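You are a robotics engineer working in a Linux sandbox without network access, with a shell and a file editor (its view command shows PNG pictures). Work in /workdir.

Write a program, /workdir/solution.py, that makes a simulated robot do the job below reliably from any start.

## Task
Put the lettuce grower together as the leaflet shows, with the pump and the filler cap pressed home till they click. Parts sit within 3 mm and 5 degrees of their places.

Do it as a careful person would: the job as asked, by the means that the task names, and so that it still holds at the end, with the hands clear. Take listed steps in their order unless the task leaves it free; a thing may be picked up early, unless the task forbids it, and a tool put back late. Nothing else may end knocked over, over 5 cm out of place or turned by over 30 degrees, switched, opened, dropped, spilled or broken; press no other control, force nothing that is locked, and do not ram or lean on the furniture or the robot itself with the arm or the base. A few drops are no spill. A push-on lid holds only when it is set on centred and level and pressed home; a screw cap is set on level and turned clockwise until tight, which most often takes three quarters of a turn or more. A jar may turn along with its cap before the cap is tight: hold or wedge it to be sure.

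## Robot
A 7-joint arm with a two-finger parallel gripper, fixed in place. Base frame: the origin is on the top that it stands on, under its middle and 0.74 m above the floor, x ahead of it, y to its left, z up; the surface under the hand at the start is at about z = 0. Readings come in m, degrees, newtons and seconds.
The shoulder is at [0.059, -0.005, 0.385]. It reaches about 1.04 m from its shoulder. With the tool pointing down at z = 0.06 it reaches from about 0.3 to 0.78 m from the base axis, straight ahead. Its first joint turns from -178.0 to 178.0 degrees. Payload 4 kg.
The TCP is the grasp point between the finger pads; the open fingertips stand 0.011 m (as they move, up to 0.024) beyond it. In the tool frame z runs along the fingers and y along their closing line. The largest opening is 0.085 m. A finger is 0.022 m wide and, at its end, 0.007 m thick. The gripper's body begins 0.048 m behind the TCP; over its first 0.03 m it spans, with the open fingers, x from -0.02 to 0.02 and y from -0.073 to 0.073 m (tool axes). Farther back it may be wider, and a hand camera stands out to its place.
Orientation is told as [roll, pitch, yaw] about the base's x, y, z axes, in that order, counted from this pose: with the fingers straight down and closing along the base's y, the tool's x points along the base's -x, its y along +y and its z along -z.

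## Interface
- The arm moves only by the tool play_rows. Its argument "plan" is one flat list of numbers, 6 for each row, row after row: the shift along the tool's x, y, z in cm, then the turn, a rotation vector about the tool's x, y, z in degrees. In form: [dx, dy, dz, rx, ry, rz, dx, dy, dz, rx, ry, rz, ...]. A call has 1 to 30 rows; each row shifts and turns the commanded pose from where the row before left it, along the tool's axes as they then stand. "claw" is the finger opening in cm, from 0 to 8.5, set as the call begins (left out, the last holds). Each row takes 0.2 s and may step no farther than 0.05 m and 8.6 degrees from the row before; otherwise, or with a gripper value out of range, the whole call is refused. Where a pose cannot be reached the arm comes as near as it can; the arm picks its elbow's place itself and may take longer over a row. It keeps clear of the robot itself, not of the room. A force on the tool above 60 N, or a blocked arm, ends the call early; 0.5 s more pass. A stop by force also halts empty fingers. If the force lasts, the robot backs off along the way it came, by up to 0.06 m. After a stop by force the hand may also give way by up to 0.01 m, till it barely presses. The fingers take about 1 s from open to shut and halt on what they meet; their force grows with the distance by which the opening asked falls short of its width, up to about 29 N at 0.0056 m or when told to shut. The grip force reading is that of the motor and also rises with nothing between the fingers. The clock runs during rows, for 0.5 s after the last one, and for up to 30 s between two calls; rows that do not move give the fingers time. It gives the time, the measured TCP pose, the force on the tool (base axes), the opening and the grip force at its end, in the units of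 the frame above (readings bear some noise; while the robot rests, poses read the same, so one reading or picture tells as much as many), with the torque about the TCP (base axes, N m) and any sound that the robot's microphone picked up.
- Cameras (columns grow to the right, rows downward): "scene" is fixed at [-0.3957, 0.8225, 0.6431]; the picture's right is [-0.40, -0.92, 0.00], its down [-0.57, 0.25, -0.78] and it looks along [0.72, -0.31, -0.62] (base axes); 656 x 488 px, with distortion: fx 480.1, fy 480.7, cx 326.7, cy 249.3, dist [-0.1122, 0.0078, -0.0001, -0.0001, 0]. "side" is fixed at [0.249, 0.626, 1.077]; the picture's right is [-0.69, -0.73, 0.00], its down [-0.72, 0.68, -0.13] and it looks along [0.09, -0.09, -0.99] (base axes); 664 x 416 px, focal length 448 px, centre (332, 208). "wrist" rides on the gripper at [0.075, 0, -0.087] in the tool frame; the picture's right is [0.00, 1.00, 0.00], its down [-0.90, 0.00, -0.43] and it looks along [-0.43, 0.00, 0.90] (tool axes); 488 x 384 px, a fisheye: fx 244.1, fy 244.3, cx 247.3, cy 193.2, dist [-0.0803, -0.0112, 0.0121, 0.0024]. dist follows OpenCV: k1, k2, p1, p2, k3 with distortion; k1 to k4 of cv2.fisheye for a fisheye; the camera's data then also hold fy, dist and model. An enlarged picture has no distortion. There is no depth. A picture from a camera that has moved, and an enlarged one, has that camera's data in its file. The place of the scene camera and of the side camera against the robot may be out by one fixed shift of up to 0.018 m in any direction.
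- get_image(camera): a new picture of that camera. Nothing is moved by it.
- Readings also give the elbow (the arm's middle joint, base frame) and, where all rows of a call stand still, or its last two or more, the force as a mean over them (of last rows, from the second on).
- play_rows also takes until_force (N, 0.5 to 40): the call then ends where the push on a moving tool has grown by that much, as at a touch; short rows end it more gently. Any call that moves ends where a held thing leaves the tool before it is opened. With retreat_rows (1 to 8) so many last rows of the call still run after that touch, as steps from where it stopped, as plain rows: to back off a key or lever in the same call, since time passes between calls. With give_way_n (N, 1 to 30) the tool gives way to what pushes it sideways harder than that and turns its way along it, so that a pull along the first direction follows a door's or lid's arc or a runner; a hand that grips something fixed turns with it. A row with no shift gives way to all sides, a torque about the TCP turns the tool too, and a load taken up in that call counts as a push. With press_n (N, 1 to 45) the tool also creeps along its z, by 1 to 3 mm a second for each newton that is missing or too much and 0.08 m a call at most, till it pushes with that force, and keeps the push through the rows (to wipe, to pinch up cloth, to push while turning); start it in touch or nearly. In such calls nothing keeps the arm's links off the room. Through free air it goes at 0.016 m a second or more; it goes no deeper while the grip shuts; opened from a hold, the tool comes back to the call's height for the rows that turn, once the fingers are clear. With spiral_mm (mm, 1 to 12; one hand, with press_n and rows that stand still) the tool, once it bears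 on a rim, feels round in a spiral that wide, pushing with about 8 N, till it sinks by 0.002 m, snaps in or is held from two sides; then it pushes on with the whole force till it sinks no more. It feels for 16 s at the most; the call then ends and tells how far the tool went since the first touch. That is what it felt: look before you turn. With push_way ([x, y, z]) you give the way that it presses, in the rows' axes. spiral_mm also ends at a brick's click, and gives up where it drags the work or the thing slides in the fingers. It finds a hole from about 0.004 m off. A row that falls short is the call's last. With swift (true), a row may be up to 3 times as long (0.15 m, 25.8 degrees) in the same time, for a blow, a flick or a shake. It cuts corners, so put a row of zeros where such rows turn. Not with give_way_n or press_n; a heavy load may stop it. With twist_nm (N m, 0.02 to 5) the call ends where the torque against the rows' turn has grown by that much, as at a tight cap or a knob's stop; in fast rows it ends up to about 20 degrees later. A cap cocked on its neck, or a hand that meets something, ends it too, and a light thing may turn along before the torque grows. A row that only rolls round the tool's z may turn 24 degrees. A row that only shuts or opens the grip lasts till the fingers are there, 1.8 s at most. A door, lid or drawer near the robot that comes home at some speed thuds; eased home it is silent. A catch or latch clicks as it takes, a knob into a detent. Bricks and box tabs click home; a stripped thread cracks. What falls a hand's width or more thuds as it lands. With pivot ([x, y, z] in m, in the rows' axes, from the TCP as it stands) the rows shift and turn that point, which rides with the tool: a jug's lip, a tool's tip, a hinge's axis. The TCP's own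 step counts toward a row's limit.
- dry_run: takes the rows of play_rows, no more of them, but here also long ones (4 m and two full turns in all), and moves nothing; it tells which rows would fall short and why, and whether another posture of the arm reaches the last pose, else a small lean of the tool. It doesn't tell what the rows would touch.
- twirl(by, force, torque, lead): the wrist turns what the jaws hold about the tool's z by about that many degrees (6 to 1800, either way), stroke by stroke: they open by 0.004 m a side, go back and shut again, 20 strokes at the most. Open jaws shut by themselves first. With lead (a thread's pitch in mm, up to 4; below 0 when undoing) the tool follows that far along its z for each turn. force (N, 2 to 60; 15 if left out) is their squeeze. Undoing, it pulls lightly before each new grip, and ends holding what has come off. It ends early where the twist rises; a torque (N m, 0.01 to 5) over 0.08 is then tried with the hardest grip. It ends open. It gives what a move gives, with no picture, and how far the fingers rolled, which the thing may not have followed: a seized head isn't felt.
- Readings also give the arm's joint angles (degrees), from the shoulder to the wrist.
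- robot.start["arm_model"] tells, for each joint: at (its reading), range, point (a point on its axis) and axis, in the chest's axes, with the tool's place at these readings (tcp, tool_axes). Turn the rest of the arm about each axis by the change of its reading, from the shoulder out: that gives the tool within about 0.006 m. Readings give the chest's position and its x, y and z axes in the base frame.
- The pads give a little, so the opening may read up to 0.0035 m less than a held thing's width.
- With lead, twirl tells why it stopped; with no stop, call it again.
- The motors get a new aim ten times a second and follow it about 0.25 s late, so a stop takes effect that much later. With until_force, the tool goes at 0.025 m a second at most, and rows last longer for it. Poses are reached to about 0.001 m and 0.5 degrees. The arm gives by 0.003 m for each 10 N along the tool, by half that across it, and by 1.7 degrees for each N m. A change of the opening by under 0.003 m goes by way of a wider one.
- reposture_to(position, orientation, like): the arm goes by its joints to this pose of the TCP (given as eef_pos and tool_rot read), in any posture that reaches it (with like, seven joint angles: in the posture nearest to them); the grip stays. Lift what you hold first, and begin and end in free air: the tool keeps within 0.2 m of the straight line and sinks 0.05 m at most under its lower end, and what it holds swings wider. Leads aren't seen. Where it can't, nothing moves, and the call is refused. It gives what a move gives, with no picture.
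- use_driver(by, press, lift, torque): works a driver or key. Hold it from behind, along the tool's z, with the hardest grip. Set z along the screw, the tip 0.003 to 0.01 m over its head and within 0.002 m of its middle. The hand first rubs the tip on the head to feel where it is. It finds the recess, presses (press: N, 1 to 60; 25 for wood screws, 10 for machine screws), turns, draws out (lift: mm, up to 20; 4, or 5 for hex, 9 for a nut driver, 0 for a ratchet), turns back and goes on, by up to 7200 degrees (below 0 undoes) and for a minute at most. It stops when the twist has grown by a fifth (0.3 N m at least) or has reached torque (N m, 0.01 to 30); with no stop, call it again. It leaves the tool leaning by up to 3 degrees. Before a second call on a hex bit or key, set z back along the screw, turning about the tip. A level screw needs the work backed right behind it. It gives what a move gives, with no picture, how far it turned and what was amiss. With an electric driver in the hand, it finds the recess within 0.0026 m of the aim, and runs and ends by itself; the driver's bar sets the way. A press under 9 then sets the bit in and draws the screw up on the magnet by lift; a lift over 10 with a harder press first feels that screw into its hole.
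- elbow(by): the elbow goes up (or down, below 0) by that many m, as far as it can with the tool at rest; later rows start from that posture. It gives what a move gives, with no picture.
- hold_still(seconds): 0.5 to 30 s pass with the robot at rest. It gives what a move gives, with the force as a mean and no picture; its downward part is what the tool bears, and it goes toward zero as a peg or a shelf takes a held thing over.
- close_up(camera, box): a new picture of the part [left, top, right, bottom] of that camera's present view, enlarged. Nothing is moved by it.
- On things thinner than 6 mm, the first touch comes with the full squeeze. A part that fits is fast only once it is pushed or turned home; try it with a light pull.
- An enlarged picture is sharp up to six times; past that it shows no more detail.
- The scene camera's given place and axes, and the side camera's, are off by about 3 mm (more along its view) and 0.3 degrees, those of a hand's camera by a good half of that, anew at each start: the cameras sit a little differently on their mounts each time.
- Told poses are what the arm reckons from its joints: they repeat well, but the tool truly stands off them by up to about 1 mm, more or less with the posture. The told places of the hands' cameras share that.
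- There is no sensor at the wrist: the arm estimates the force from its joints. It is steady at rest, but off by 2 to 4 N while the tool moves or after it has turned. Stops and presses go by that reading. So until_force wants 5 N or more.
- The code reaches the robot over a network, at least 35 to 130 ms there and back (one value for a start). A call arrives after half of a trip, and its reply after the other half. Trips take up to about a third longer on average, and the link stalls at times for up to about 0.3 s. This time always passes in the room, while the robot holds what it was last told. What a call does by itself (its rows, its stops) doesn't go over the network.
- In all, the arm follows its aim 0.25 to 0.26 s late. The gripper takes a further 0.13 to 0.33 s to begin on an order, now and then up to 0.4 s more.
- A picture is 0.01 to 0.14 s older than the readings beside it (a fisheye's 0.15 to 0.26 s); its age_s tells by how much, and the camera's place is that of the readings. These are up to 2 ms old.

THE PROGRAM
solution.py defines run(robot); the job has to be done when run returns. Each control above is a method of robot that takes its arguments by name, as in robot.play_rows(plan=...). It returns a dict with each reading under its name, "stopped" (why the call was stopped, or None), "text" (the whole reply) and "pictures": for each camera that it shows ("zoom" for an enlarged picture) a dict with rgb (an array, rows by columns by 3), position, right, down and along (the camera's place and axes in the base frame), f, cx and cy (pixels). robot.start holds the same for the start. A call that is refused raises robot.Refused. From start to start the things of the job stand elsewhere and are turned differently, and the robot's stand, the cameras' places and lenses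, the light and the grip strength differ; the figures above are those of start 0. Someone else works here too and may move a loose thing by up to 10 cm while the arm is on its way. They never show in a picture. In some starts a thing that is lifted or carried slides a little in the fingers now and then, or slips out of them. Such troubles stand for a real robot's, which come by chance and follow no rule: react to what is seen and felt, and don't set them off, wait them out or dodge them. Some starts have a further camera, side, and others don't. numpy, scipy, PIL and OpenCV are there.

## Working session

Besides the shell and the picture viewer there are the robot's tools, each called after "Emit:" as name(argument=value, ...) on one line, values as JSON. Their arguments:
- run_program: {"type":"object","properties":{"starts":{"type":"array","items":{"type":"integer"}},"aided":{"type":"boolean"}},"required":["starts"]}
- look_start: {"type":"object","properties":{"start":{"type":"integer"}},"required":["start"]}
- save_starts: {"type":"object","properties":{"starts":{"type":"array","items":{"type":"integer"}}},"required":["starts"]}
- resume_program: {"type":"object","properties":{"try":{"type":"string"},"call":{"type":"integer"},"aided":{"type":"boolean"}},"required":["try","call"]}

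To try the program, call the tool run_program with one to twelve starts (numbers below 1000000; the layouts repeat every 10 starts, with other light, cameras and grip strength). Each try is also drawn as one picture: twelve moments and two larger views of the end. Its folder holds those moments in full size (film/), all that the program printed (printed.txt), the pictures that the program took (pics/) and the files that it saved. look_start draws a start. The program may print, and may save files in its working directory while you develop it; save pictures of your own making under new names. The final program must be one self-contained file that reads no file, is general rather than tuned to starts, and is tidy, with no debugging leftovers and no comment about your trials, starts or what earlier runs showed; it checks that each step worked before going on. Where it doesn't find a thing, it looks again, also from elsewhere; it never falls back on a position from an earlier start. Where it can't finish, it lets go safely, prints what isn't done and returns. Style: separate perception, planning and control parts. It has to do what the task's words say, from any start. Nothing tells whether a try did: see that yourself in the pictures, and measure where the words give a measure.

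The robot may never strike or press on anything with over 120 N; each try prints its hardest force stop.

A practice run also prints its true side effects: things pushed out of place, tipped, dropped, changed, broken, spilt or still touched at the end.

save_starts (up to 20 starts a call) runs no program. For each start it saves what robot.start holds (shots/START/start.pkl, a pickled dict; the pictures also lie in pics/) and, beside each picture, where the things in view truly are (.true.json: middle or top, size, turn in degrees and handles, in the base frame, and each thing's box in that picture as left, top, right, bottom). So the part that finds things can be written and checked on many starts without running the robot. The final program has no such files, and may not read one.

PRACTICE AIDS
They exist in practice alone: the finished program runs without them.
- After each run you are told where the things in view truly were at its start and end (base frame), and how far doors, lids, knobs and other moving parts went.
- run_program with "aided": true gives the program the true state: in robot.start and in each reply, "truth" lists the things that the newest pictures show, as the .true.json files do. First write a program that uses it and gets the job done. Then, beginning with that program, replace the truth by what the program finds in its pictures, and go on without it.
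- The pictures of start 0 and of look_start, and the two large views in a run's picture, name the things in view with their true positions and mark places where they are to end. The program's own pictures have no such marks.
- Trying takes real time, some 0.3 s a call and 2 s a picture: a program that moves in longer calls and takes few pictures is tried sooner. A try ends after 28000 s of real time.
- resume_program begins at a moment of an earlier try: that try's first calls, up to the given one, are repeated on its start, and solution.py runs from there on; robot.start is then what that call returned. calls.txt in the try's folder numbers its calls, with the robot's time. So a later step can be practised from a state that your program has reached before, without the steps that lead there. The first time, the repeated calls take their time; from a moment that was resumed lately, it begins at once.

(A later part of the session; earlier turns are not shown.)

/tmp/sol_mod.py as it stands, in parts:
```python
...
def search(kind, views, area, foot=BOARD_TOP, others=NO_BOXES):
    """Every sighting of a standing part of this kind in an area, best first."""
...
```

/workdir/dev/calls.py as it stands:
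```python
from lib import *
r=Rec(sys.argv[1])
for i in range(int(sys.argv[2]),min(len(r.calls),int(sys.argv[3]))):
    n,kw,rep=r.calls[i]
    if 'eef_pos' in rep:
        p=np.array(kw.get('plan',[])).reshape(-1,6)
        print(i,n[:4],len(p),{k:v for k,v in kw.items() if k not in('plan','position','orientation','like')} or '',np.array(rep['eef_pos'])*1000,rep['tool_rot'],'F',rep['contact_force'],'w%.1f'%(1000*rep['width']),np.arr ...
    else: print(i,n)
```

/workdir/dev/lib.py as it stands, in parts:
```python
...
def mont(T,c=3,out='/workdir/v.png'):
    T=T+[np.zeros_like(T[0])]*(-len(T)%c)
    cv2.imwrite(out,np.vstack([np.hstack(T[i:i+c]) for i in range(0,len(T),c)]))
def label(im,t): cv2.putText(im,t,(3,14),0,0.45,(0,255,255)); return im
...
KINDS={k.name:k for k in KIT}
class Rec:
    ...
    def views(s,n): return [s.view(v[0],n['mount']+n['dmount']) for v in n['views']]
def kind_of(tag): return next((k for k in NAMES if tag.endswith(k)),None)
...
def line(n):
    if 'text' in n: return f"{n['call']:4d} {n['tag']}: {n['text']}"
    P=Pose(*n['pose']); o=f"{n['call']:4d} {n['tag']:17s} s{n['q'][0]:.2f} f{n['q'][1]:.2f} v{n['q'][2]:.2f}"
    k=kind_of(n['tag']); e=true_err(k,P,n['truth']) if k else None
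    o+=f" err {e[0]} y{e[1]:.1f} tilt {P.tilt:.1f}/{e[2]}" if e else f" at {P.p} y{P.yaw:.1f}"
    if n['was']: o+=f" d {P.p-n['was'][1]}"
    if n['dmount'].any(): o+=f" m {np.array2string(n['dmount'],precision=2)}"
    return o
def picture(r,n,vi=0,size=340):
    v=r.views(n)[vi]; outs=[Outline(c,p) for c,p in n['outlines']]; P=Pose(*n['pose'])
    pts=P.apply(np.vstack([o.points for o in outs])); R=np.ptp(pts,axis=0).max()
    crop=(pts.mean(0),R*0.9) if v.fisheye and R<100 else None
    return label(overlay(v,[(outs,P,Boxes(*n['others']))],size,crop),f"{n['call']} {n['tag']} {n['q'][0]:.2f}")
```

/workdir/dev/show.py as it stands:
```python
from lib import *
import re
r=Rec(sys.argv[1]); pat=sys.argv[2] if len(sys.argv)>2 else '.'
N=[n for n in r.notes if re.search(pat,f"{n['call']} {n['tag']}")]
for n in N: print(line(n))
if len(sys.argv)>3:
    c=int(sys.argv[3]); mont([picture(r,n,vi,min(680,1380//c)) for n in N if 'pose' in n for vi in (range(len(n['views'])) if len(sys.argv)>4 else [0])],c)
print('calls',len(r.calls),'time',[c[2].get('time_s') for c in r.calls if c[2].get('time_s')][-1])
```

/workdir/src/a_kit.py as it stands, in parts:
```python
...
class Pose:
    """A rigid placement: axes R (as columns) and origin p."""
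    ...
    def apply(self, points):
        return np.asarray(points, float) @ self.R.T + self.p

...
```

Emit:
run_program(starts=[21,25,26,27,28,30], aided=true)

```text
start 21: the program ran to its end; ended at 467 s after 305 calls; force stops 0; side effects: none; picture: runs/021_start21/film.png
truly, at the start (base frame, m): grow deck middle [0.138, 0.298, 0.027], turned -90.0 degrees; net basket middle [0.572, 0.203, 0.04], turned -180.0 degrees; seed pod middle [0.567, 0.293, 0.043], turned -180.0 degrees; clear dome middle [0.452, 0.403, 0.031], turned -180.0 degrees; net basket middle [0.652, 0.203, 0.04], turned -180.0 degrees; seed pod middle [0.647, 0.293, 0.043], turned -180.0 degrees; clear dome middle [0.537, 0.403, 0.031], turned -180.0 degrees; net basket middle [0.732, 0.203, 0.04], turned -180.0 degrees; seed pod middle [0.727, 0.293, 0.043], turned -180.0 degrees; clear dome middle [0.622, 0.403, 0.031], turned -180.0 degrees; lamp post middle [0.737, 0.403, 0.122], turned -180.0 degrees; lamp hood middle [-0.012, 0.303, 0.024], turned -90.0 degrees; water pump middle [0.267, 0.398, 0.036], turned -180.0 degrees; filler cap middle [0.347, 0.398, 0.02], turned -180.0 degrees; grower tank middle [0.372, 0.245, 0.051], turned -180.0 degrees; grower board middle [0.362, 0.303, 0.019], turned -180.0 degrees
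truly, at the end (base frame, m): grow deck middle [0.371, 0.258, 0.097], turned 180.0 degrees; net basket middle [0.329, 0.259, 0.082], turned 180.0 degrees; seed pod middle [0.329, 0.258, 0.089], turned 179.0 degrees; clear dome middle [0.33, 0.259, 0.116], turned 180.0 degrees; net basket middle [0.399, 0.258, 0.082], turned 179.0 degrees; seed pod middle [0.4, 0.259, 0.089], turned 179.0 degrees; clear dome middle [0.4, 0.258, 0.116], turned 179.0 degrees; net basket middle [0.47, 0.258, 0.082], turned -180.0 degrees; seed pod middle [0.47, 0.258, 0.089], turned 180.0 degrees; clear dome middle [0.47, 0.258, 0.116], turned -179.0 degrees; lamp post middle [0.372, 0.184, 0.142], turned -180.0 degrees; lamp hood middle [0.372, 0.229, 0.242], turned -180.0 degrees; water pump middle [0.274, 0.258, 0.044], turned -179.0 degrees; filler cap middle [0.266, 0.258, 0.102], turned 180.0 degrees; grower tank middle [0.372, 0.245, 0.051], turned -180.0 degrees; grower board middle [0.362, 0.303, 0.019], turned -180.0 degrees

start 25: the program ran to its end; ended at 488 s after 321 calls; force stops 0; side effects: none; picture: runs/021_start25/film.png
truly, at the start (base frame, m): grow deck middle [0.138, 0.298, 0.027], turned -90.0 degrees; net basket middle [0.572, 0.203, 0.04], turned -180.0 degrees; seed pod middle [0.567, 0.293, 0.043], turned -180.0 degrees; clear dome middle [0.452, 0.403, 0.031], turned -180.0 degrees; net basket middle [0.652, 0.203, 0.04], turned -180.0 degrees; seed pod middle [0.647, 0.293, 0.043], turned -180.0 degrees; clear dome middle [0.537, 0.403, 0.031], turned -180.0 degrees; net basket middle [0.732, 0.203, 0.04], turned -180.0 degrees; seed pod middle [0.727, 0.293, 0.043], turned -180.0 degrees; clear dome middle [0.622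, 0.403, 0.031], turned -180.0 degrees; lamp post middle [0.737, 0.403, 0.122], turned -180.0 degrees; lamp hood middle [-0.012, 0.303, 0.024], turned -90.0 degrees; water pump middle [0.267, 0.398, 0.036], turned -180.0 degrees; filler cap middle [0.347, 0.398, 0.02], turned -180.0 degrees; grower leaflet middle [0.463, -0.058, 0.133], turned 177.0 degrees; grower tank middle [0.372, 0.245, 0.051], turned -180.0 degrees
truly, at the end (base frame, m): grow deck middle [0.372, 0.258, 0.097], turned -180.0 degrees; net basket middle [0.33, 0.258, 0.082], turned -180.0 degrees; seed pod middle [0.331, 0.259, 0.089], turned -180.0 degrees; clear dome middle [0.331, 0.259, 0.116], turned -179.0 degrees; net basket middle [0.4, 0.258, 0.082], turned 180.0 degrees; seed pod middle [0.4, 0.257, 0.089], turned -180.0 degrees; clear dome middle [0.401, 0.258, 0.116], turned -180.0 degrees; net basket middle [0.47, 0.258, 0.082], turned -180.0 degrees; seed pod middle [0.468, 0.258, 0.089], turned -179.0 degrees; clear dome middle [0.47, 0.258, 0.116], turned -179.0 degrees; lamp post middle [0.372, 0.184, 0.142], turned -180.0 degrees; lamp hood middle [0.373, 0.229, 0.242], turned -180.0 degrees; water pump middle [0.274, 0.258, 0.044], turned -179.0 degrees; filler cap middle [0.267, 0.258, 0.102], turned -180.0 degrees; grower tank middle [0.372, 0.245, 0.051], turned -180.0 degrees; grower board middle [0.362, 0.303, 0.019], turned -180.0 degrees
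285 the arm cannot change its posture: it found no way there; nothing moved

start 26: the program ran to its end; ended at 484 s after 306 calls; force stops 0; side effects: none; picture: runs/021_start26/film.png
truly, at the start (base frame, m): grow deck middle [0.138, 0.298, 0.027], turned -90.0 degrees; net basket middle [0.572, 0.203, 0.04], turned -180.0 degrees; seed pod middle [0.567, 0.293, 0.043], turned -180.0 degrees; clear dome middle [0.452, 0.403, 0.031], turned -180.0 degrees; net basket middle [0.652, 0.203, 0.04], turned -180.0 degrees; seed pod middle [0.647, 0.293, 0.043], turned -180.0 degrees; clear dome middle [0.537, 0.403, 0.031], turned -180.0 degrees; net basket middle [0.732, 0.203, 0.04], turned -180.0 degrees; seed pod middle [0.727, 0.293, 0.043], turned -180.0 degrees; clear dome middle [0.622, 0.403, 0.031], turned -180.0 degrees; lamp post middle [0.737, 0.403, 0.122], turned -180.0 degrees; lamp hood middle [-0.012, 0.303, 0.024], turned -90.0 degrees; water pump middle [0.267, 0.398, 0.036], turned -180.0 degrees; filler cap middle [0.347, 0.398, 0.02], turned -180.0 degrees; grower tank middle [0.372, 0.245, 0.051], turned -180.0 degrees; grower board middle [0.362, 0.303, 0.019], turned -180.0 degrees
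truly, at the end (base frame, m): grow deck middle [0.371, 0.258, 0.097], turned 180.0 degrees; net basket middle [0.328, 0.258, 0.082], turned 180.0 degrees; seed pod middle [0.329, 0.258, 0.089], turned -180.0 degrees; clear dome middle [0.329, 0.258, 0.116], turned -180.0 degrees; net basket middle [0.4, 0.258, 0.082], turned 179.0 degrees; seed pod middle [0.4, 0.259, 0.089], turned 179.0 degrees; clear dome middle [0.4, 0.258, 0.116], turned 177.0 degrees; net basket middle [0.47, 0.258, 0.082], turned 179.0 degrees; seed pod middle [0.471, 0.259, 0.089], turned 179.0 degrees; clear dome middle [0.47, 0.258, 0.116], turned 180.0 degrees; lamp post middle [0.372, 0.184, 0.142], turned 180.0 degrees; lamp hood middle [0.372, 0.229, 0.242], turned -180.0 degrees; water pump middle [0.274, 0.258, 0.044], turned -180.0 degrees; filler cap middle [0.266, 0.259, 0.102], turned -180.0 degrees; grower tank middle [0.372, 0.245, 0.051], turned 180.0 degrees; grower board middle [0.362, 0.303, 0.019], turned -180.0 degrees

start 27: the program ran to its end; ended at 484 s after 316 calls; force stops 0; side effects: none; picture: runs/021_start27/film.png
truly, at the start (base frame, m): grow deck middle [0.138, 0.298, 0.027], turned -90.0 degrees; net basket middle [0.572, 0.203, 0.04], turned -180.0 degrees; seed pod middle [0.567, 0.293, 0.043], turned -180.0 degrees; clear dome middle [0.452, 0.403, 0.031], turned -180.0 degrees; net basket middle [0.652, 0.203, 0.04], turned -180.0 degrees; seed pod middle [0.647, 0.293, 0.043], turned -180.0 degrees; clear dome middle [0.537, 0.403, 0.031], turned -180.0 degrees; net basket middle [0.732, 0.203, 0.04], turned -180.0 degrees; seed pod middle [0.727, 0.293, 0.043], turned -180.0 degrees; clear dome middle [0.622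, 0.403, 0.031], turned -180.0 degrees; lamp post middle [0.737, 0.403, 0.122], turned -180.0 degrees; lamp hood middle [-0.012, 0.303, 0.024], turned -90.0 degrees; water pump middle [0.267, 0.398, 0.036], turned -180.0 degrees; filler cap middle [0.347, 0.398, 0.02], turned -180.0 degrees; grower leaflet middle [0.455, -0.054, 0.133], turned 171.0 degrees; grower tank middle [0.372, 0.245, 0.051], turned -180.0 degrees
truly, at the end (base frame, m): grow deck middle [0.372, 0.258, 0.097], turned 180.0 degrees; net basket middle [0.33, 0.258, 0.082], turned 180.0 degrees; seed pod middle [0.33, 0.258, 0.089], turned 180.0 degrees; clear dome middle [0.33, 0.258, 0.116], turned 180.0 degrees; net basket middle [0.4, 0.258, 0.082], turned 179.0 degrees; seed pod middle [0.399, 0.258, 0.089], turned -170.0 degrees; clear dome middle [0.4, 0.258, 0.116], turned 179.0 degrees; net basket middle [0.47, 0.258, 0.082], turned 180.0 degrees; seed pod middle [0.471, 0.256, 0.089], turned -179.0 degrees; clear dome middle [0.47, 0.258, 0.116], turned 179.0 degrees; lamp post middle [0.372, 0.184, 0.142], turned -180.0 degrees; lamp hood middle [0.372, 0.229, 0.242], turned -180.0 degrees; water pump middle [0.274, 0.258, 0.044], turned -180.0 degrees; filler cap middle [0.267, 0.259, 0.102], turned 179.0 degrees; grower tank middle [0.372, 0.245, 0.051], turned -180.0 degrees; grower board middle [0.362, 0.303, 0.019], turned -180.0 degrees

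start 28: the program ran to its end; ended at 478 s after 311 calls; force stops 0; side effects: none; picture: runs/021_start28/film.png
truly, at the start (base frame, m): grow deck middle [0.138, 0.298, 0.027], turned -90.0 degrees; net basket middle [0.572, 0.203, 0.04], turned -180.0 degrees; seed pod middle [0.567, 0.293, 0.043], turned -180.0 degrees; clear dome middle [0.452, 0.403, 0.031], turned -180.0 degrees; net basket middle [0.652, 0.203, 0.04], turned -180.0 degrees; seed pod middle [0.647, 0.293, 0.043], turned -180.0 degrees; clear dome middle [0.537, 0.403, 0.031], turned -180.0 degrees; net basket middle [0.732, 0.203, 0.04], turned -180.0 degrees; seed pod middle [0.727, 0.293, 0.043], turned -180.0 degrees; clear dome middle [0.622, 0.403, 0.031], turned -180.0 degrees; lamp post middle [0.737, 0.403, 0.122], turned -180.0 degrees; lamp hood middle [-0.011, 0.303, 0.024], turned -90.0 degrees; water pump middle [0.267, 0.398, 0.036], turned -180.0 degrees; filler cap middle [0.347, 0.398, 0.02], turned -180.0 degrees; grower tank middle [0.372, 0.245, 0.051], turned -180.0 degrees; grower board middle [0.362, 0.303, 0.019], turned -180.0 degrees
truly, at the end (base frame, m): grow deck middle [0.371, 0.258, 0.097], turned -180.0 degrees; net basket middle [0.329, 0.258, 0.082], turned 180.0 degrees; seed pod middle [0.329, 0.259, 0.089], turned -180.0 degrees; clear dome middle [0.33, 0.258, 0.116], turned 180.0 degrees; net basket middle [0.4, 0.258, 0.082], turned -180.0 degrees; seed pod middle [0.4, 0.259, 0.089], turned 180.0 degrees; clear dome middle [0.401, 0.258, 0.116], turned 179.0 degrees; net basket middle [0.469, 0.259, 0.082], turned -179.0 degrees; seed pod middle [0.47, 0.258, 0.089], turned 180.0 degrees; clear dome middle [0.47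, 0.258, 0.116], turned -179.0 degrees; lamp post middle [0.372, 0.184, 0.142], turned -180.0 degrees; lamp hood middle [0.372, 0.229, 0.242], turned -180.0 degrees; water pump middle [0.274, 0.258, 0.044], turned 180.0 degrees; filler cap middle [0.266, 0.258, 0.102], turned -180.0 degrees; grower tank middle [0.372, 0.245, 0.051], turned -180.0 degrees; grower board middle [0.362, 0.303, 0.019], turned -180.0 degrees

start 30: the program ran to its end; ended at 504 s after 320 calls; force stops 0; side effects: none; picture: runs/021_start30/film.png
truly, at the start (base frame, m): grow deck middle [0.088, 0.448, 0.027], turned -90.0 degrees; net basket middle [0.522, 0.353, 0.04], turned -180.0 degrees; seed pod middle [0.517, 0.443, 0.043], turned -180.0 degrees; clear dome middle [0.402, 0.553, 0.031], turned -180.0 degrees; net basket middle [0.602, 0.353, 0.04], turned -180.0 degrees; seed pod middle [0.597, 0.443, 0.043], turned -180.0 degrees; clear dome middle [0.487, 0.553, 0.031], turned -180.0 degrees; net basket middle [0.682, 0.353, 0.04], turned -180.0 degrees; seed pod middle [0.677, 0.443, 0.043], turned -180.0 degrees; clear dome middle [0.572, 0.553, 0.031], turned -180.0 degrees; lamp post middle [0.687, 0.553, 0.122], turned -180.0 degrees; lamp hood middle [-0.062, 0.453, 0.024], turned -90.0 degrees; water pump middle [0.217, 0.548, 0.036], turned -180.0 degrees; filler cap middle [0.297, 0.548, 0.02], turned -180.0 degrees; grower tank middle [0.322, 0.395, 0.051], turned -180.0 degrees; grower board middle [0.312, 0.453, 0.019], turned -180.0 degrees
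truly, at the end (base frame, m): grow deck middle [0.322, 0.408, 0.097], turned 180.0 degrees; net basket middle [0.281, 0.408, 0.082], turned -179.0 degrees; seed pod middle [0.279, 0.408, 0.089], turned -168.0 degrees; clear dome middle [0.281, 0.408, 0.116], turned -179.0 degrees; net basket middle [0.35, 0.408, 0.082], turned 180.0 degrees; seed pod middle [0.35, 0.407, 0.089], turned 180.0 degrees; clear dome middle [0.35, 0.408, 0.116], turned 179.0 degrees; net basket middle [0.42, 0.408, 0.082], turned -180.0 degrees; seed pod middle [0.419, 0.408, 0.089], turned -180.0 degrees; clear dome middle [0.421, 0.408, 0.116], turned 166.0 degrees; lamp post middle [0.323, 0.334, 0.142], turned 180.0 degrees; lamp hood middle [0.325, 0.379, 0.242], turned 180.0 degrees; water pump middle [0.224, 0.408, 0.044], turned -146.0 degrees; filler cap middle [0.217, 0.408, 0.102], turned -180.0 degrees; grower tank middle [0.322, 0.395, 0.051], turned 180.0 degrees; grower board middle [0.312, 0.453, 0.019], turned -180.0 degrees
```

```bash
cd /workdir/dev; for s in 21 25 26 27 28 30; do echo == $s; python3 show.py 021_start$s 'moved|mishap|descent|event' | grep -v "heard=\['snap" | cut -c1-200; done
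```

```text
== 21
  37 event: play_rows heard=snap stopped=stopped in row 14: the force on the tool changed by as much as was asked; the commanded pose now lies on the row's line, w=0.04 at=[0.2734, 0.2578, 0.0628]
  74 event: play_rows heard=snap stopped=stopped in row 16: the force on the tool changed by as much as was asked; the commanded pose now lies on the row's line, w=0.0348 at=[0.2655, 0.2584, 0.1198]
calls 304 time 466.7
== 25
  41 event: play_rows heard=snap stopped=stopped in row 14: the force on the tool changed by as much as was asked; the commanded pose now lies on the row's line, w=0.04 at=[0.2727, 0.2566, 0.0623]
  80 event: play_rows heard=snap stopped=stopped in row 15: the force on the tool changed by as much as was asked; the commanded pose now lies on the row's line, w=0.0348 at=[0.2653, 0.2566, 0.1211]
 285 mishap: the arm cannot change its posture: it found no way there; nothing moved
calls 319 time 487.6
== 26
  38 event: play_rows heard=snap stopped=stopped in row 14: the force on the tool changed by as much as was asked; the commanded pose now lies on the row's line, w=0.04 at=[0.2738, 0.2579, 0.063]
  75 event: play_rows heard=snap stopped=stopped in row 16: the force on the tool changed by as much as was asked; the commanded pose now lies on the row's line, w=0.0348 at=[0.2651, 0.2584, 0.1202]
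calls 305 time 484.2
== 27
  36 event: play_rows heard=snap stopped=stopped in row 13: the force on the tool changed by as much as was asked; the commanded pose now lies on the row's line, w=0.0401 at=[0.2728, 0.2585, 0.0619]
  83 event: play_rows heard=snap stopped=stopped in row 16: the force on the tool changed by as much as was asked; the commanded pose now lies on the row's line, w=0.0348 at=[0.2666, 0.2591, 0.1203]
calls 315 time 484.4
== 28
  38 event: play_rows heard=snap stopped=stopped in row 14: the force on the tool changed by as much as was asked; the commanded pose now lies on the row's line, w=0.04 at=[0.2743, 0.2584, 0.0617]
  77 event: play_rows heard=snap stopped=None w=0.0347 at=[0.267, 0.2587, 0.1198]
calls 310 time 477.6
== 30
  28 descent: stopped in row 10: the force on the tool changed by as much as was asked; the commanded pose now lies on the row's line, as far along as the tool got
  31 moved pump        s0.89 f0.82 v1.00 err [-0.6  0.   0. ] y0.0 tilt 0.0/0
  45 event: play_rows heard=snap stopped=stopped in row 14: the force on the tool changed by as much as was asked; the commanded pose now lies on the row's line, w=0.0396 at=[0.2237, 0.4083, 0.0621]
  85 event: play_rows heard=snap stopped=None w=0.0348 at=[0.2163, 0.408, 0.1205]
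calls 319 time 503.9
```

```bash
cd /workdir/dev; python3 show.py 021_start30 'verify|insert|held|firm' | cut -c1-150
```

```text
  43 firm pump         s0.58 f0.47 v0.81 err [-0.6 -0.7 -0.1] y0.0 tilt 0.1/0 d [-0.5 -0.8 -0. ]
  43 held pump         s0.48 f0.27 v0.87 err [-6.7  3.1  7.3] y0.0 tilt 9.8/0 d [-10.1   5.    7.8]
  45 insert: proud 0.5 F [0.0, 0.7, 1.2] click True
  48 verify pump       s0.55 f0.12 v1.00 err [ 0.  -0.9 -2.3] y0.0 tilt 1.2/0 d [ 0.1  0.6 -2.3]
  62 firm deck         s0.70 f0.63 v0.47 err [ 0.2  0.2 -0.2] y0.1 tilt 0.6/0 d [ 0.2 -0.4 -0.5]
  62 held deck         s0.81 f0.56 v0.48 err [ 1.1 -0.1 -1.2] y-0.3 tilt 0.2/0 d [ 1.2 -1.  -1.5]
  66 insert: proud 0.7 F [-1.1, 1.8, -0.7] click False
  69 verify deck       s0.80 f0.39 v0.69 err [ 0.7  0.  -0.9] y0.1 tilt 0.3/0 d [ 0.2  1.1 -0.9]
  81 firm filler cap   s0.80 f0.69 v0.82 err [-0.3 -0.7  0.4] y0.0 tilt 0.1/0 d [-0.  -0.9  0. ]
  81 held filler cap   s0.77 f0.51 v0.82 err [-0.4 -0.7  0.9] y0.0 tilt 1.3/0 d [-0.3 -0.9  0.5]
  85 insert: proud 0.4 F [-0.6, -2.0, 10.9] click True
  88 verify filler cap s0.91 f0.66 v1.00 err [-0.4  0.2  1.1] y0.0 tilt 0.7/0 d [-0.7  0.3  1.1]
 100 firm basket       s0.71 f0.60 v0.86 err [ 0.4 -0.2 -0.3] y0.0 tilt 0.3/0 d [ 0.  -1.1 -0. ]
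 100 held basket       s0.86 f0.70 v0.85 err [ 0.7 -0.2 -0.5] y0.0 tilt 1.3/0 d [-0.1 -1.  -0.2]
 104 insert: proud -0.4 F [1.0, -0.6, -0.9] click False
 107 verify basket     s0.95 f0.75 v1.00 err [ 0.1  0.3 -1.4] y0.0 tilt 1.7/0 d [-0.7  1.7 -0.9]
 118 firm basket       s0.76 f0.61 v0.86 err [ 0.7 -0.7  0.6] y0.0 tilt 0.1/0 d [-0.  -1.2 -0. ]
 118 held basket       s0.84 f0.63 v0.86 err [ 1.2 -0.5 -0.4] y0.0 tilt 0.8/0 d [ 0.1 -0.9 -1. ]
 122 insert: proud 0.2 F [0.0, 1.0, 3.6] click False
 125 verify basket     s0.90 f0.58 v1.00 err [-0.1  0.2 -1.2] y0.0 tilt 1.8/0 d [-1.2  1.3 -0.7]
 137 firm basket       s0.55 f0.41 v0.86 err [-0.9 -0.5  0. ] y0.0 tilt 0.0/1 d [-0. -1.  0.]
 137 held basket       s0.60 f0.16 v0.86 err [ 0.9 -0.3 -1. ] y0.0 tilt 1.0/1 d [ 2.3 -0.7 -1. ]
 139 insert: proud -0.1 F [0.4, -0.3, -0.5] click False
 142 verify basket     s0.96 f0.77 v1.00 err [-0.1 -0.7 -1.2] y0.0 tilt 1.7/0 d [ 0.2  0.  -0.6]
 154 firm pod          s0.39 f0.49 v0.71 err [-1.   0.2  0.1] y0.0 tilt 0.2/0 d [-0.  -0.5  0. ]
 154 held pod          s0.88 f0.67 v0.72 err [ 0.6 -0.1 -0.5] y0.0 tilt 0.5/0 d [ 1.7 -0.7 -0.6]
 159 insert: proud -0.8 F [0.0, -0.8, 0.6] click False
 162 verify pod        s0.77 f0.23 v1.00 err [ 0.3 -0.4  0.3] y0.0 tilt 2.7/0 d [-0.1 -0.4  0.3]
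 174 firm pod          s0.81 f0.87 v0.80 err [ 0.1 -0.2 -0.2] y0.0 tilt 0.3/0 d [-0.  -0.6  0. ]
 174 held pod          s0.88 f0.79 v0.81 err [ 1.1 -0.2 -1.1] y0.0 tilt 0.7/0 d [ 1.1 -0.5 -0.9]
 179 insert: proud 0.3 F [-0.3, 0.4, -0.1] click False
 182 verify pod        s0.64 f0.27 v1.00 err [-0.2 -0.4  0.3] y0.0 tilt 1.4/0 d [0.3 0.2 0.3]
 194 firm pod          s0.71 f0.82 v0.79 err [ 1.  -0.6  0.3] y0.0 tilt 0.1/0 d [-0.  -0.9  0. ]
 194 held pod          s0.99 f0.95 v0.80 err [ 0.9 -0.6 -0.7] y0.0 tilt 1.4/0 d [ 0.6 -0.7 -1. ]
 199 insert: proud -0.3 F [-0.2, -0.4, 1.2] click False
 202 verify pod        s0.52 f0.12 v1.00 err [-0.8 -0.4 -0.4] y0.0 tilt 0.9/0 d [-1.2 -0.2 -0.4]
 214 firm dome         s0.77 f0.79 v0.91 err [-0.2 -0.4  0.5] y0.0 tilt 0.2/0 d [ 0.2 -0.8 -0. ]
 214 held dome         s0.93 f0.79 v0.93 err [ 0.5 -0.2  0.3] y0.0 tilt 2.0/0 d [ 1.5 -0.3 -0.2]
 218 insert: proud -0.3 F [0.3, 0.7, 1.6] click False
 221 verify dome       s0.92 f0.81 v1.00 err [-0.8 -0.2  0.1] y0.0 tilt 0.5/0 d [-0.5 -0.2  0.1]
 233 firm dome         s0.75 f0.79 v0.89 err [-0.2 -0.9 -0.2] y0.0 tilt 0.1/0 d [-0.3 -1.1 -0. ]
 233 held dome         s0.93 f0.78 v0.90 err [ 0.6 -1.  -0.7] y0.0 tilt 2.2/0 d [ 1.2 -1.4 -0.5]
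 237 insert: proud -0.6 F [-0.8, -1.1, -0.4] click False
 240 verify dome       s0.97 f0.91 v1.00 err [-0.3 -0.   0.8] y0.0 tilt 0.4/0 d [-0.6  0.8  0.8]
 252 firm dome         s0.47 f0.60 v0.90 err [-0.7 -0.5 -0.4] y0.0 tilt 0.1/0 d [-0.  -1.1 -0. ]
 252 held dome         s0.69 f0.46 v0.91 err [ 0.8 -0.3 -1.3] y0.0 tilt 4.2/0 d [ 2.9 -0.8 -0.8]
 255 firm dome         s0.66 f0.61 v0.90 err [ 0.6 -0.1 -0.4] y0.0 tilt 0.2/4 d [-0. -0. -0.]
 255 held dome         s0.68 f0.46 v0.90 err [ 0.3 -0.1 -0.4] y0.0 tilt 0.1/4 d [-0.4 -0.1 -0. ]
 259 insert: proud -1.0 F [-1.3, 0.0, 6.6] click False
 262 verify dome       s0.81 f0.62 v1.00 err [-0.6 -0.7  0.2] y0.0 tilt 0.3/0 d [-0.6  0.4  0.2]
 279 firm post         s0.83 f0.66 v0.52 err [ 0.7 -0.3 -1. ] y-0.1 tilt 0.6/0 d [2.4 0.2 0. ]
 279 held post         s0.82 f0.62 v0.55 err [-2.3 -0.5  1.7] y0.0 tilt 0.9/0 d [0.9 0.3 2.8]
 283 insert: proud 49.8 F [0.9, 0.4, 1.3] click False
 287 firm post         s0.82 f0.72 v0.55 err [-0.5 -0.4 -0.4] y-0.6 tilt 0.2/1 d [-1.4 -0.9 -0. ]
 287 held post         s0.79 f0.31 v0.61 err [-1.  -0.5 -9.1] y-0.5 tilt 0.3/1 d [-1.5 -0.9 -8.7]
 292 insert: proud -0.5 F [1.6, -1.0, 0.6] click False
 300 verify post       s0.83 f0.69 v0.45 err [-1.9 -0.3  0.4] y-0.1 tilt 0.2/0 d [ 1.1 -0.2  0.4]
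 311 firm hood         s0.64 f0.28 v0.98 err [-0.8  4.1  0.1] y-0.6 tilt 0.2/0 d [-0.6 -0.   0. ]
 311 held hood         s0.98 f0.82 v0.96 err [-0.4 -0.1  0. ] y0.0 tilt 0.5/0 d [-0.7 -4.2  0.1]
 315 insert: proud 0.5 F [-2.8, -2.1, -2.2] click False
 318 verify hood       s0.86 f0.48 v1.00 err [-0.5  0.2 -0.4] y-0.1 tilt 4.2/4 d [-0.7  1.1  0.6]
calls 319 time 503.9
```

```bash
cd /workdir/dev; python3 calls.py 020_start29 174 184; python3 - <<'E'
from lib import *
r=Rec('020_start29')
for t in r.d['end']:
    if 'pod' in t['name'] or 'board' in t['name'] or 'leaf' in t['name']: print(t)
print(r.calls[181][2]['text'][:700])
p=np.array(r.calls[181][1]['plan']).reshape(-1,6); print(np.round(np.linalg.norm(p[:,:3],axis=1),1))
E
```

```text
174 get_image
175 play 3  [669.2 443.8 148.7] [-0.4, -18.1, -0.2] F [-2.1, -2.4, -2.6] w54.0   
176 play 3  [669.2 443.6 148.7] [0.1, -17.9, 0.1] F [-1.4, -0.6, -0.9] w54.0   
177 play 13 {'until_force': 9} [669.3 443.6  89.3] [0.2, -18.3, 0.0] F [0.6, -1.4, 2.1] w54.0   
178 play 1  [669.2 443.7  89.2] [0.2, -18.3, 0.0] F [0.6, -2.7, 2.3] w54.0   
179 get_image
180 play 1 {'claw': 0.0} [669.2 443.7  89.2] [0.2, -18.3, 0.0] F [-0.3, -2.2, 2.8] w29.6   
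181 play 17  [504.  434.1 203.1] [0.3, -18.3, 0.1] F [-1.2, -1.0, -0.2] w0.0  thud stopped in row 13: the held thing left the to
182 get_image
183 get_image
{'name': 'seed pod', 'centre': [0.278, 0.408, 0.089], 'size': [0.03, 0.03, 0.062], 'yaw': -180.0, 'tilt': 0, 'foot_top_z': [0.058, 0.12]}
{'name': 'seed pod', 'centre': [0.348, 0.408, 0.089], 'size': [0.03, 0.03, 0.062], 'yaw': -180.0, 'tilt': 0, 'foot_top_z': [0.058, 0.12]}
{'name': 'seed pod', 'centre': [0.636, 0.489, 0.024], 'size': [0.03, 0.03, 0.062], 'yaw': 171.0, 'tilt': 86, 'foot_top_z': [0.001, 0.047]}
time_s: 292.4
eef_pos: [0.504, 0.4341, 0.2031]
tool_rot: [0.3, -18.3, 0.1]
contact_force: [-1.2, -1.0, -0.2]
wrist_torque: [0.15, -0.17, 0.05]
width: 0.0
finger_force: 31.7
joint angles: [36.0, 49.0, -28.3, 79.6, 46.6, 52.7, 98.3]
elbow: [0.319, 0.1799, 0.663]
joints allow a turn about the tool's z of: [350.0, -90.0]
chest position: [0.0001, 0.0001, 0.3848]
chest axes: [[1.0, 0.0001, 0.0], [-0.0001, 1.0, 0.0], [0.0, 0.0, 1.0]]
heard: thud
stopped in row 13: the held thing left the tool; the commanded pose is now the measured one
[2.9 2.9 2.9 2.9 0.  2.8 2.7 2.7 2.7 2.6 2.6 2.6 2.6 2.5 2.5 0.  0. ]
```

View /workdir/runs/021_start30/film.png

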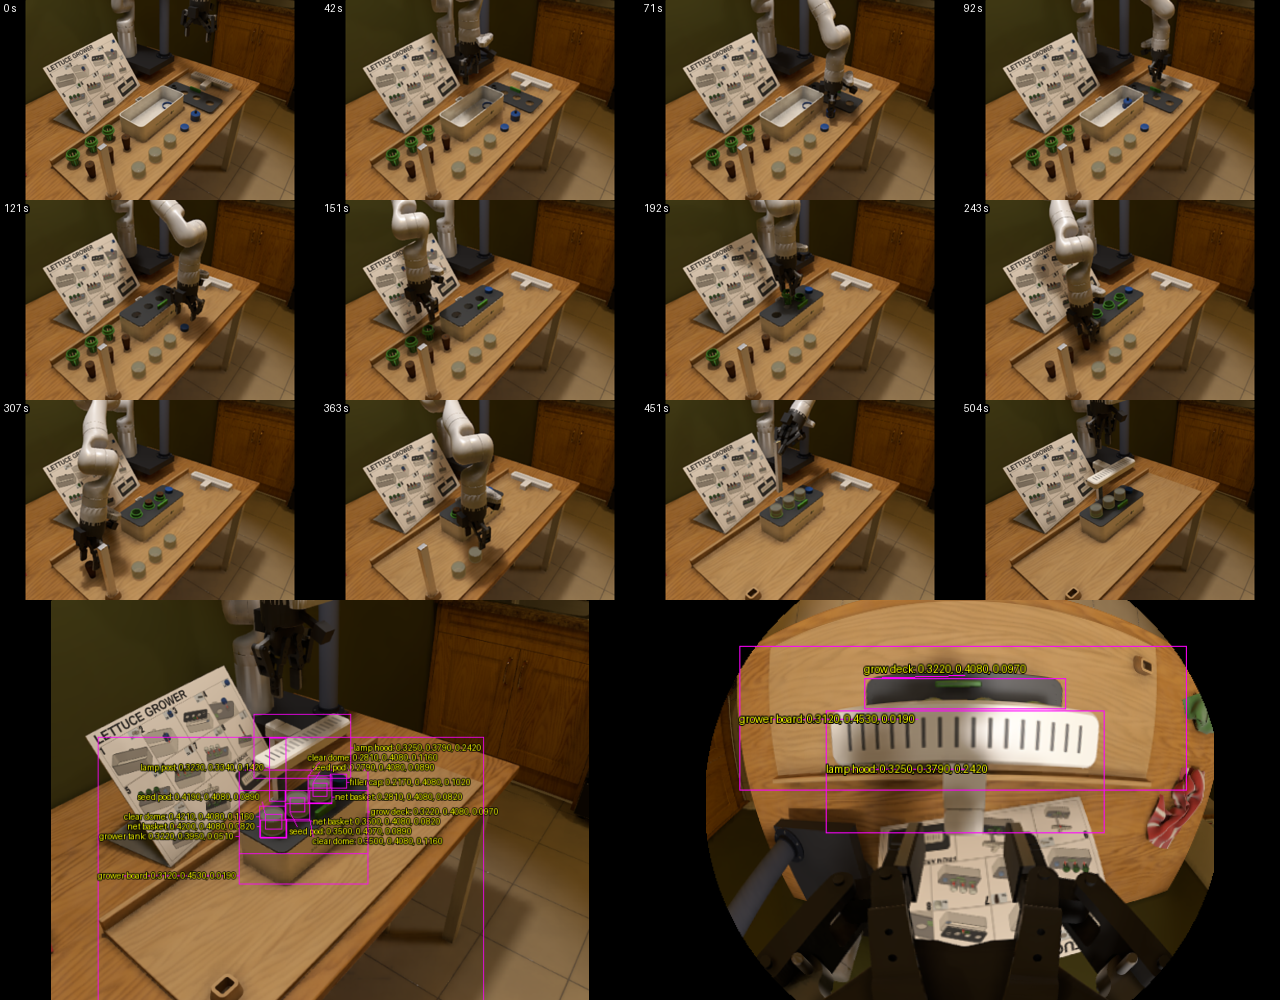

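```bash
cd /workdir/dev; cat > stats.py <<'E'
from lib import *
import glob,collections,re
runs=[d.split('/')[-1] for p in sys.argv[1].split(',') for d in sorted(glob.glob(f'/workdir/runs/{p}*'))]
D=collections.defaultdict(list)
for run in runs:
    try: r=Rec(run)
    except Exception: continue
    for n in r.notes:
        if 'pose' not in n or not re.search(sys.argv[2],n['tag']): continue
        P=Pose(*n['pose']); row=[n['q'][0],n['q'][1],n['q'][2]]
        if n['was']:
            W=Pose(*n['was']); k=KINDS[kind_of(n['tag'])]; c=(0,0,k.size[2]); d=P.apply(c)-W.apply(c)
            row+=[np.hypot(*d[:2]),d[2],np.degrees(np.arccos(min(1,P.R[:,2]@W.R[:,2])))]
        D[n['tag']].append(row)
np.set_printoptions(precision=2)
for t in sorted(D):
    a=np.array(D[t]); print(f'{t:18s} n{len(a):3d} min',a.min(0),'med',np.median(a,0)[:2],'max',a.max(0)[3:])
E
python3 stats.py 019,020,021 'survey|verify|refind|base|between|calib'; python3 - <<'E'
import json,glob
for f in sorted(glob.glob('/workdir/shots/0/pics/*.true.json'))[:1]:
    d=json.load(open(f))
    for t in (d if isinstance(d,list) else d.get('things',d)):
        if 'board' in t['name'] or 'leaf' in t['name']: print(t)
names=set()
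for f in glob.glob('/workdir/shots/*/pics/*.true.json'):
    d=json.load(open(f))
    for t in (d if isinstance(d,list) else d.get('things',d)): names.add(t['name'])
print(names)
E
```

```text
base deck          n141 min [0.   0.01 0.29] med [0.92 0.83] max []
base tank          n 27 min [0.53 0.33 0.28] med [0.74 0.58] max []
between post       n 13 min [0.67 0.7  0.96] med [0.74 0.8 ] max []
calibrate          n 13 min [0.73 0.57 0.97] med [0.91 0.85] max []
refind basket      n 66 min [0.41 0.35 1.  ] med [0.82 0.76] max []
refind deck        n 26 min [0.79 0.47 0.51] med [0.87 0.65] max []
refind dome        n 60 min [0.57 0.47 1.  ] med [0.79 0.72] max []
refind filler cap  n 27 min [0.13 0.1  0.34] med [0.95 0.9 ] max []
refind hood        n 16 min [0.72 0.3  1.  ] med [0.85 0.59] max []
refind pod         n 70 min [0.2 0.1 1. ] med [0.96 0.9 ] max []
refind post        n 15 min [0.23 0.15 0.51] med [0.81 0.79] max []
refind pump        n 28 min [0.09 0.06 1.  ] med [0.9 0.9] max []
survey basket      n 48 min [0.57 0.48 0.56] med [0.78 0.75] max []
survey deck        n 13 min [0.28 0.23 0.84] med [0.77 0.72] max []
survey dome        n 57 min [0.29 0.21 0.61] med [0.52 0.53] max []
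survey filler cap  n 16 min [0.26 0.22 0.48] med [0.86 0.85] max []
survey hood        n 25 min [0.31 0.08 0.75] med [0.61 0.45] max []
survey pod         n 51 min [0.25 0.02 0.2 ] med [0.86 0.9 ] max []
survey post        n 24 min [0.47 0.26 0.26] med [0.67 0.54] max []
survey pump        n 13 min [0.46 0.4  1.  ] med [0.91 0.85] max []
verify basket      n 33 min [ 0.9   0.58  1.    0.18 -1.44  0.62] med [0.96 0.83] max [ 1.89 -0.01  1.83]
verify deck        n 12 min [ 0.76  0.29  0.69  0.34 -0.86  0.23] med [0.81 0.35] max [1.27 5.42 5.67]
verify dome        n 30 min [ 0.79  0.6   1.    0.1  -0.03  0.06] med [0.95 0.83] max [1.22 0.89 0.92]
verify filler cap  n 11 min [0.88 0.66 1.   0.94 1.1  0.36] med [0.95 0.82] max [2.5  2.44 1.24]
verify hood        n  8 min [0.72 0.26 1.   1.23 0.61 0.67] med [0.79 0.34] max [2.98 1.61 2.09]
verify pod         n 32 min [ 0.51  0.1   1.    0.21 -1.53  0.24] med [0.63 0.27] max [3.3  1.11 2.72]
verify post        n  8 min [ 0.82  0.53  0.45  0.38 -0.63  0.08] med [0.86 0.7 ] max [2.08 0.81 0.62]
verify pump        n 13 min [ 0.55  0.12  1.    0.11 -2.67  0.16] med [0.69 0.23] max [ 0.87 -0.46  1.22]
{'name': 'grower leaflet', 'centre': [0.371, 0.114, 0.133], 'size': [0.42, 0.193, 0.265], 'yaw': -169.0, 'tilt': 0, 'foot_top_z': [0.0, 0.265], 'box': [378, 72, 584, 266]}
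{'clear dome', 'filler cap', 'grower board', 'grow deck', 'net basket', 'grower leaflet', 'water pump', 'lamp hood', 'grower tank', 'lamp post', 'seed pod'}
```

```bash
cd /workdir/dev; python3 - <<'E'
from lib import *
T=[]
for run in ['021_start21','021_start25','021_start26','021_start27','021_start28','021_start30']:
    r=Rec(run); n=[n for n in r.notes if n['tag'].startswith('survey')][0]
    v=r.views(n)[0]; im=np.asarray(v.picture['rgb'])[...,::-1]; T.append(label(np.clip((im/255.)**0.7*255,0,255).astype(np.uint8).copy(),run))
mont(T,3)
E
python3 calls.py 021_start25 278 290 j | cut -c1-170
```

```text
278 get_image
279 close_up
280 play 4  [357.3  96.1 297.6] [0.3, -25.1, -0.3] F [-1.1, 0.9, -1.9] w24.0 [-23  -4 -48 139  21  22 136]  
281 get_image
282 close_up
283 play 4  [357.4 181.7 298.2] [0.2, -25.1, -0.3] F [-0.6, 0.7, -1.8] w24.0 [  0   8 -51 131  46  36  94]  
284 play 6  [384.3 197.4 349.8] [0.2, -25.1, -0.3] F [-1.1, 0.2, -0.2] w24.0 [ -5   5 -53 121  34  44 110]  
285 get_image
286 get_image
287 repo 0  [658.6 226.6 350.5] [0.1, 0.0, -131.4] F [-4.5, -2.3, 1.4] w24.0 [ 15  52 -19  37  15  92  22]  
288 play 1  [658.6 226.8 350.2] [0.1, 0.0, -131.4] F [-4.3, -2.0, 2.4] w24.0 [ 15  52 -19  37  15  92  22]  
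289 get_image
```

View /workdir/v.png

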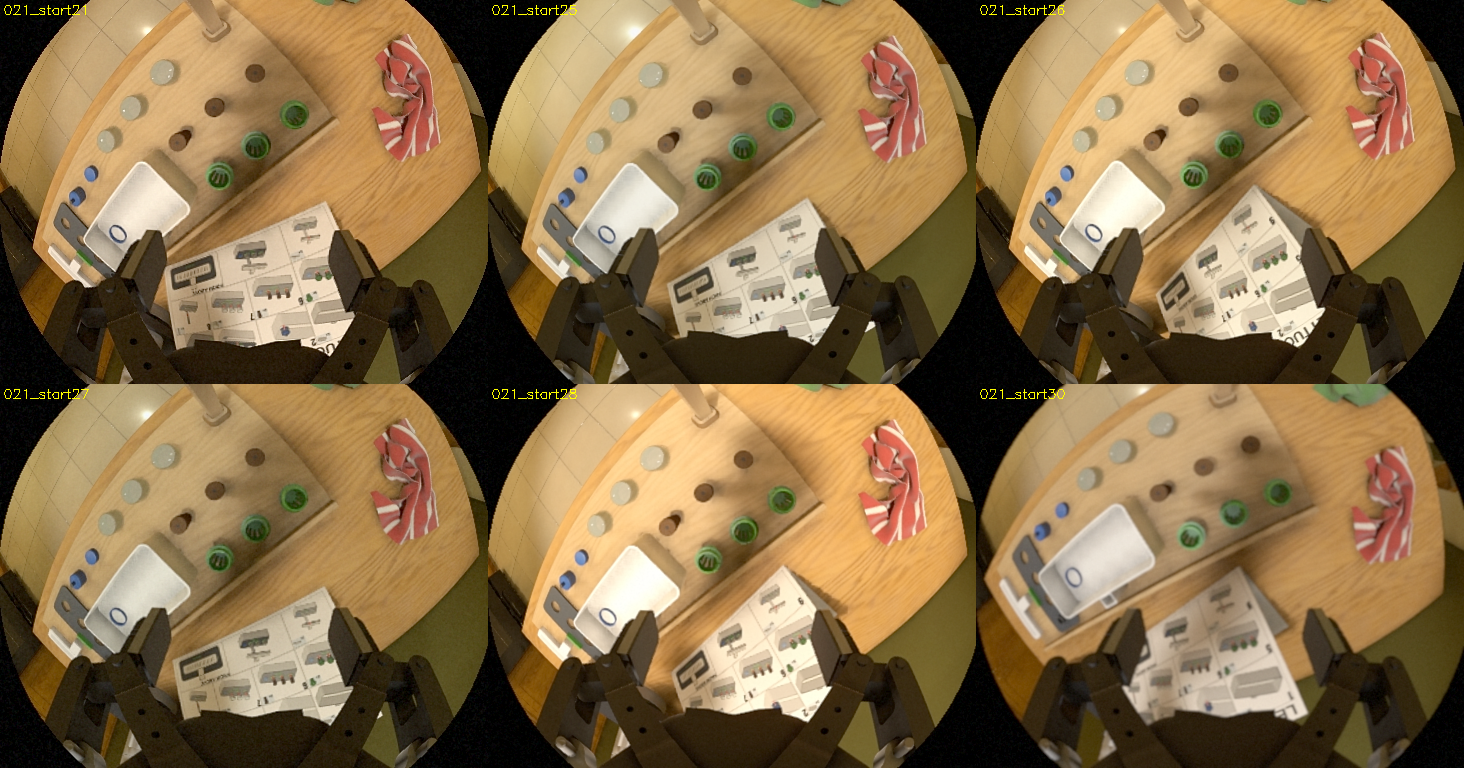

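```bash
cd /workdir/dev; python3 - <<'E'
from lib import *
import glob
r=Rec('021_start30')
print([t for n in r.notes for t in n['truth'] or [] if 'board' in t['name']][0])
for d in sorted(glob.glob('/workdir/runs/019*')+glob.glob('/workdir/runs/02*')):
    r=Rec(d.split('/')[-1])
    print(d[-11:],' '.join(f"{n['tag'][7:10]}{n['q'][0]:.2f}" for n in r.notes if n['tag'].startswith('survey') and n['call']<25 and n['q'][0]<0.6), '|', [line(n)[22:] for n in r.notes if n['tag']=='verify deck' and Pose(*n['pose']).tilt>1.5])
E
```

```text
{'name': 'grower board', 'centre': [0.312, 0.453, 0.019], 'size': [0.86, 0.33, 0.038], 'yaw': -180.0, 'tilt': 0, 'foot_top_z': [0.0, 0.038]}
019_start20 hoo0.57 dom0.60 dom0.56 dom0.54 | []
019_start21 dom0.59 | [' s0.95 f0.90 v0.69 err [ 0.  -0.5  0.4] y0.3 tilt 5.7/6 d [ 0.6 -0.6  5.5]']
019_start24 dom0.48 | []
020_start21  | []
020_start24 dom0.48 | []
020_start25 dom0.60 dom0.41 | []
020_start29 hoo0.56 dom0.53 dom0.54 dom0.50 | []
021_start21  | []
021_start25 dom0.58 dom0.42 | []
021_start26 dom0.47 | []
021_start27 hoo0.47 dom0.52 dom0.51 dom0.41 | []
021_start28 hoo0.48 dom0.49 dom0.47 dom0.39 | []
021_start30 dec0.28 hoo0.31 fil0.51 pum0.46 bas0.57 dom0.40 dom0.40 dom0.39 | []
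```

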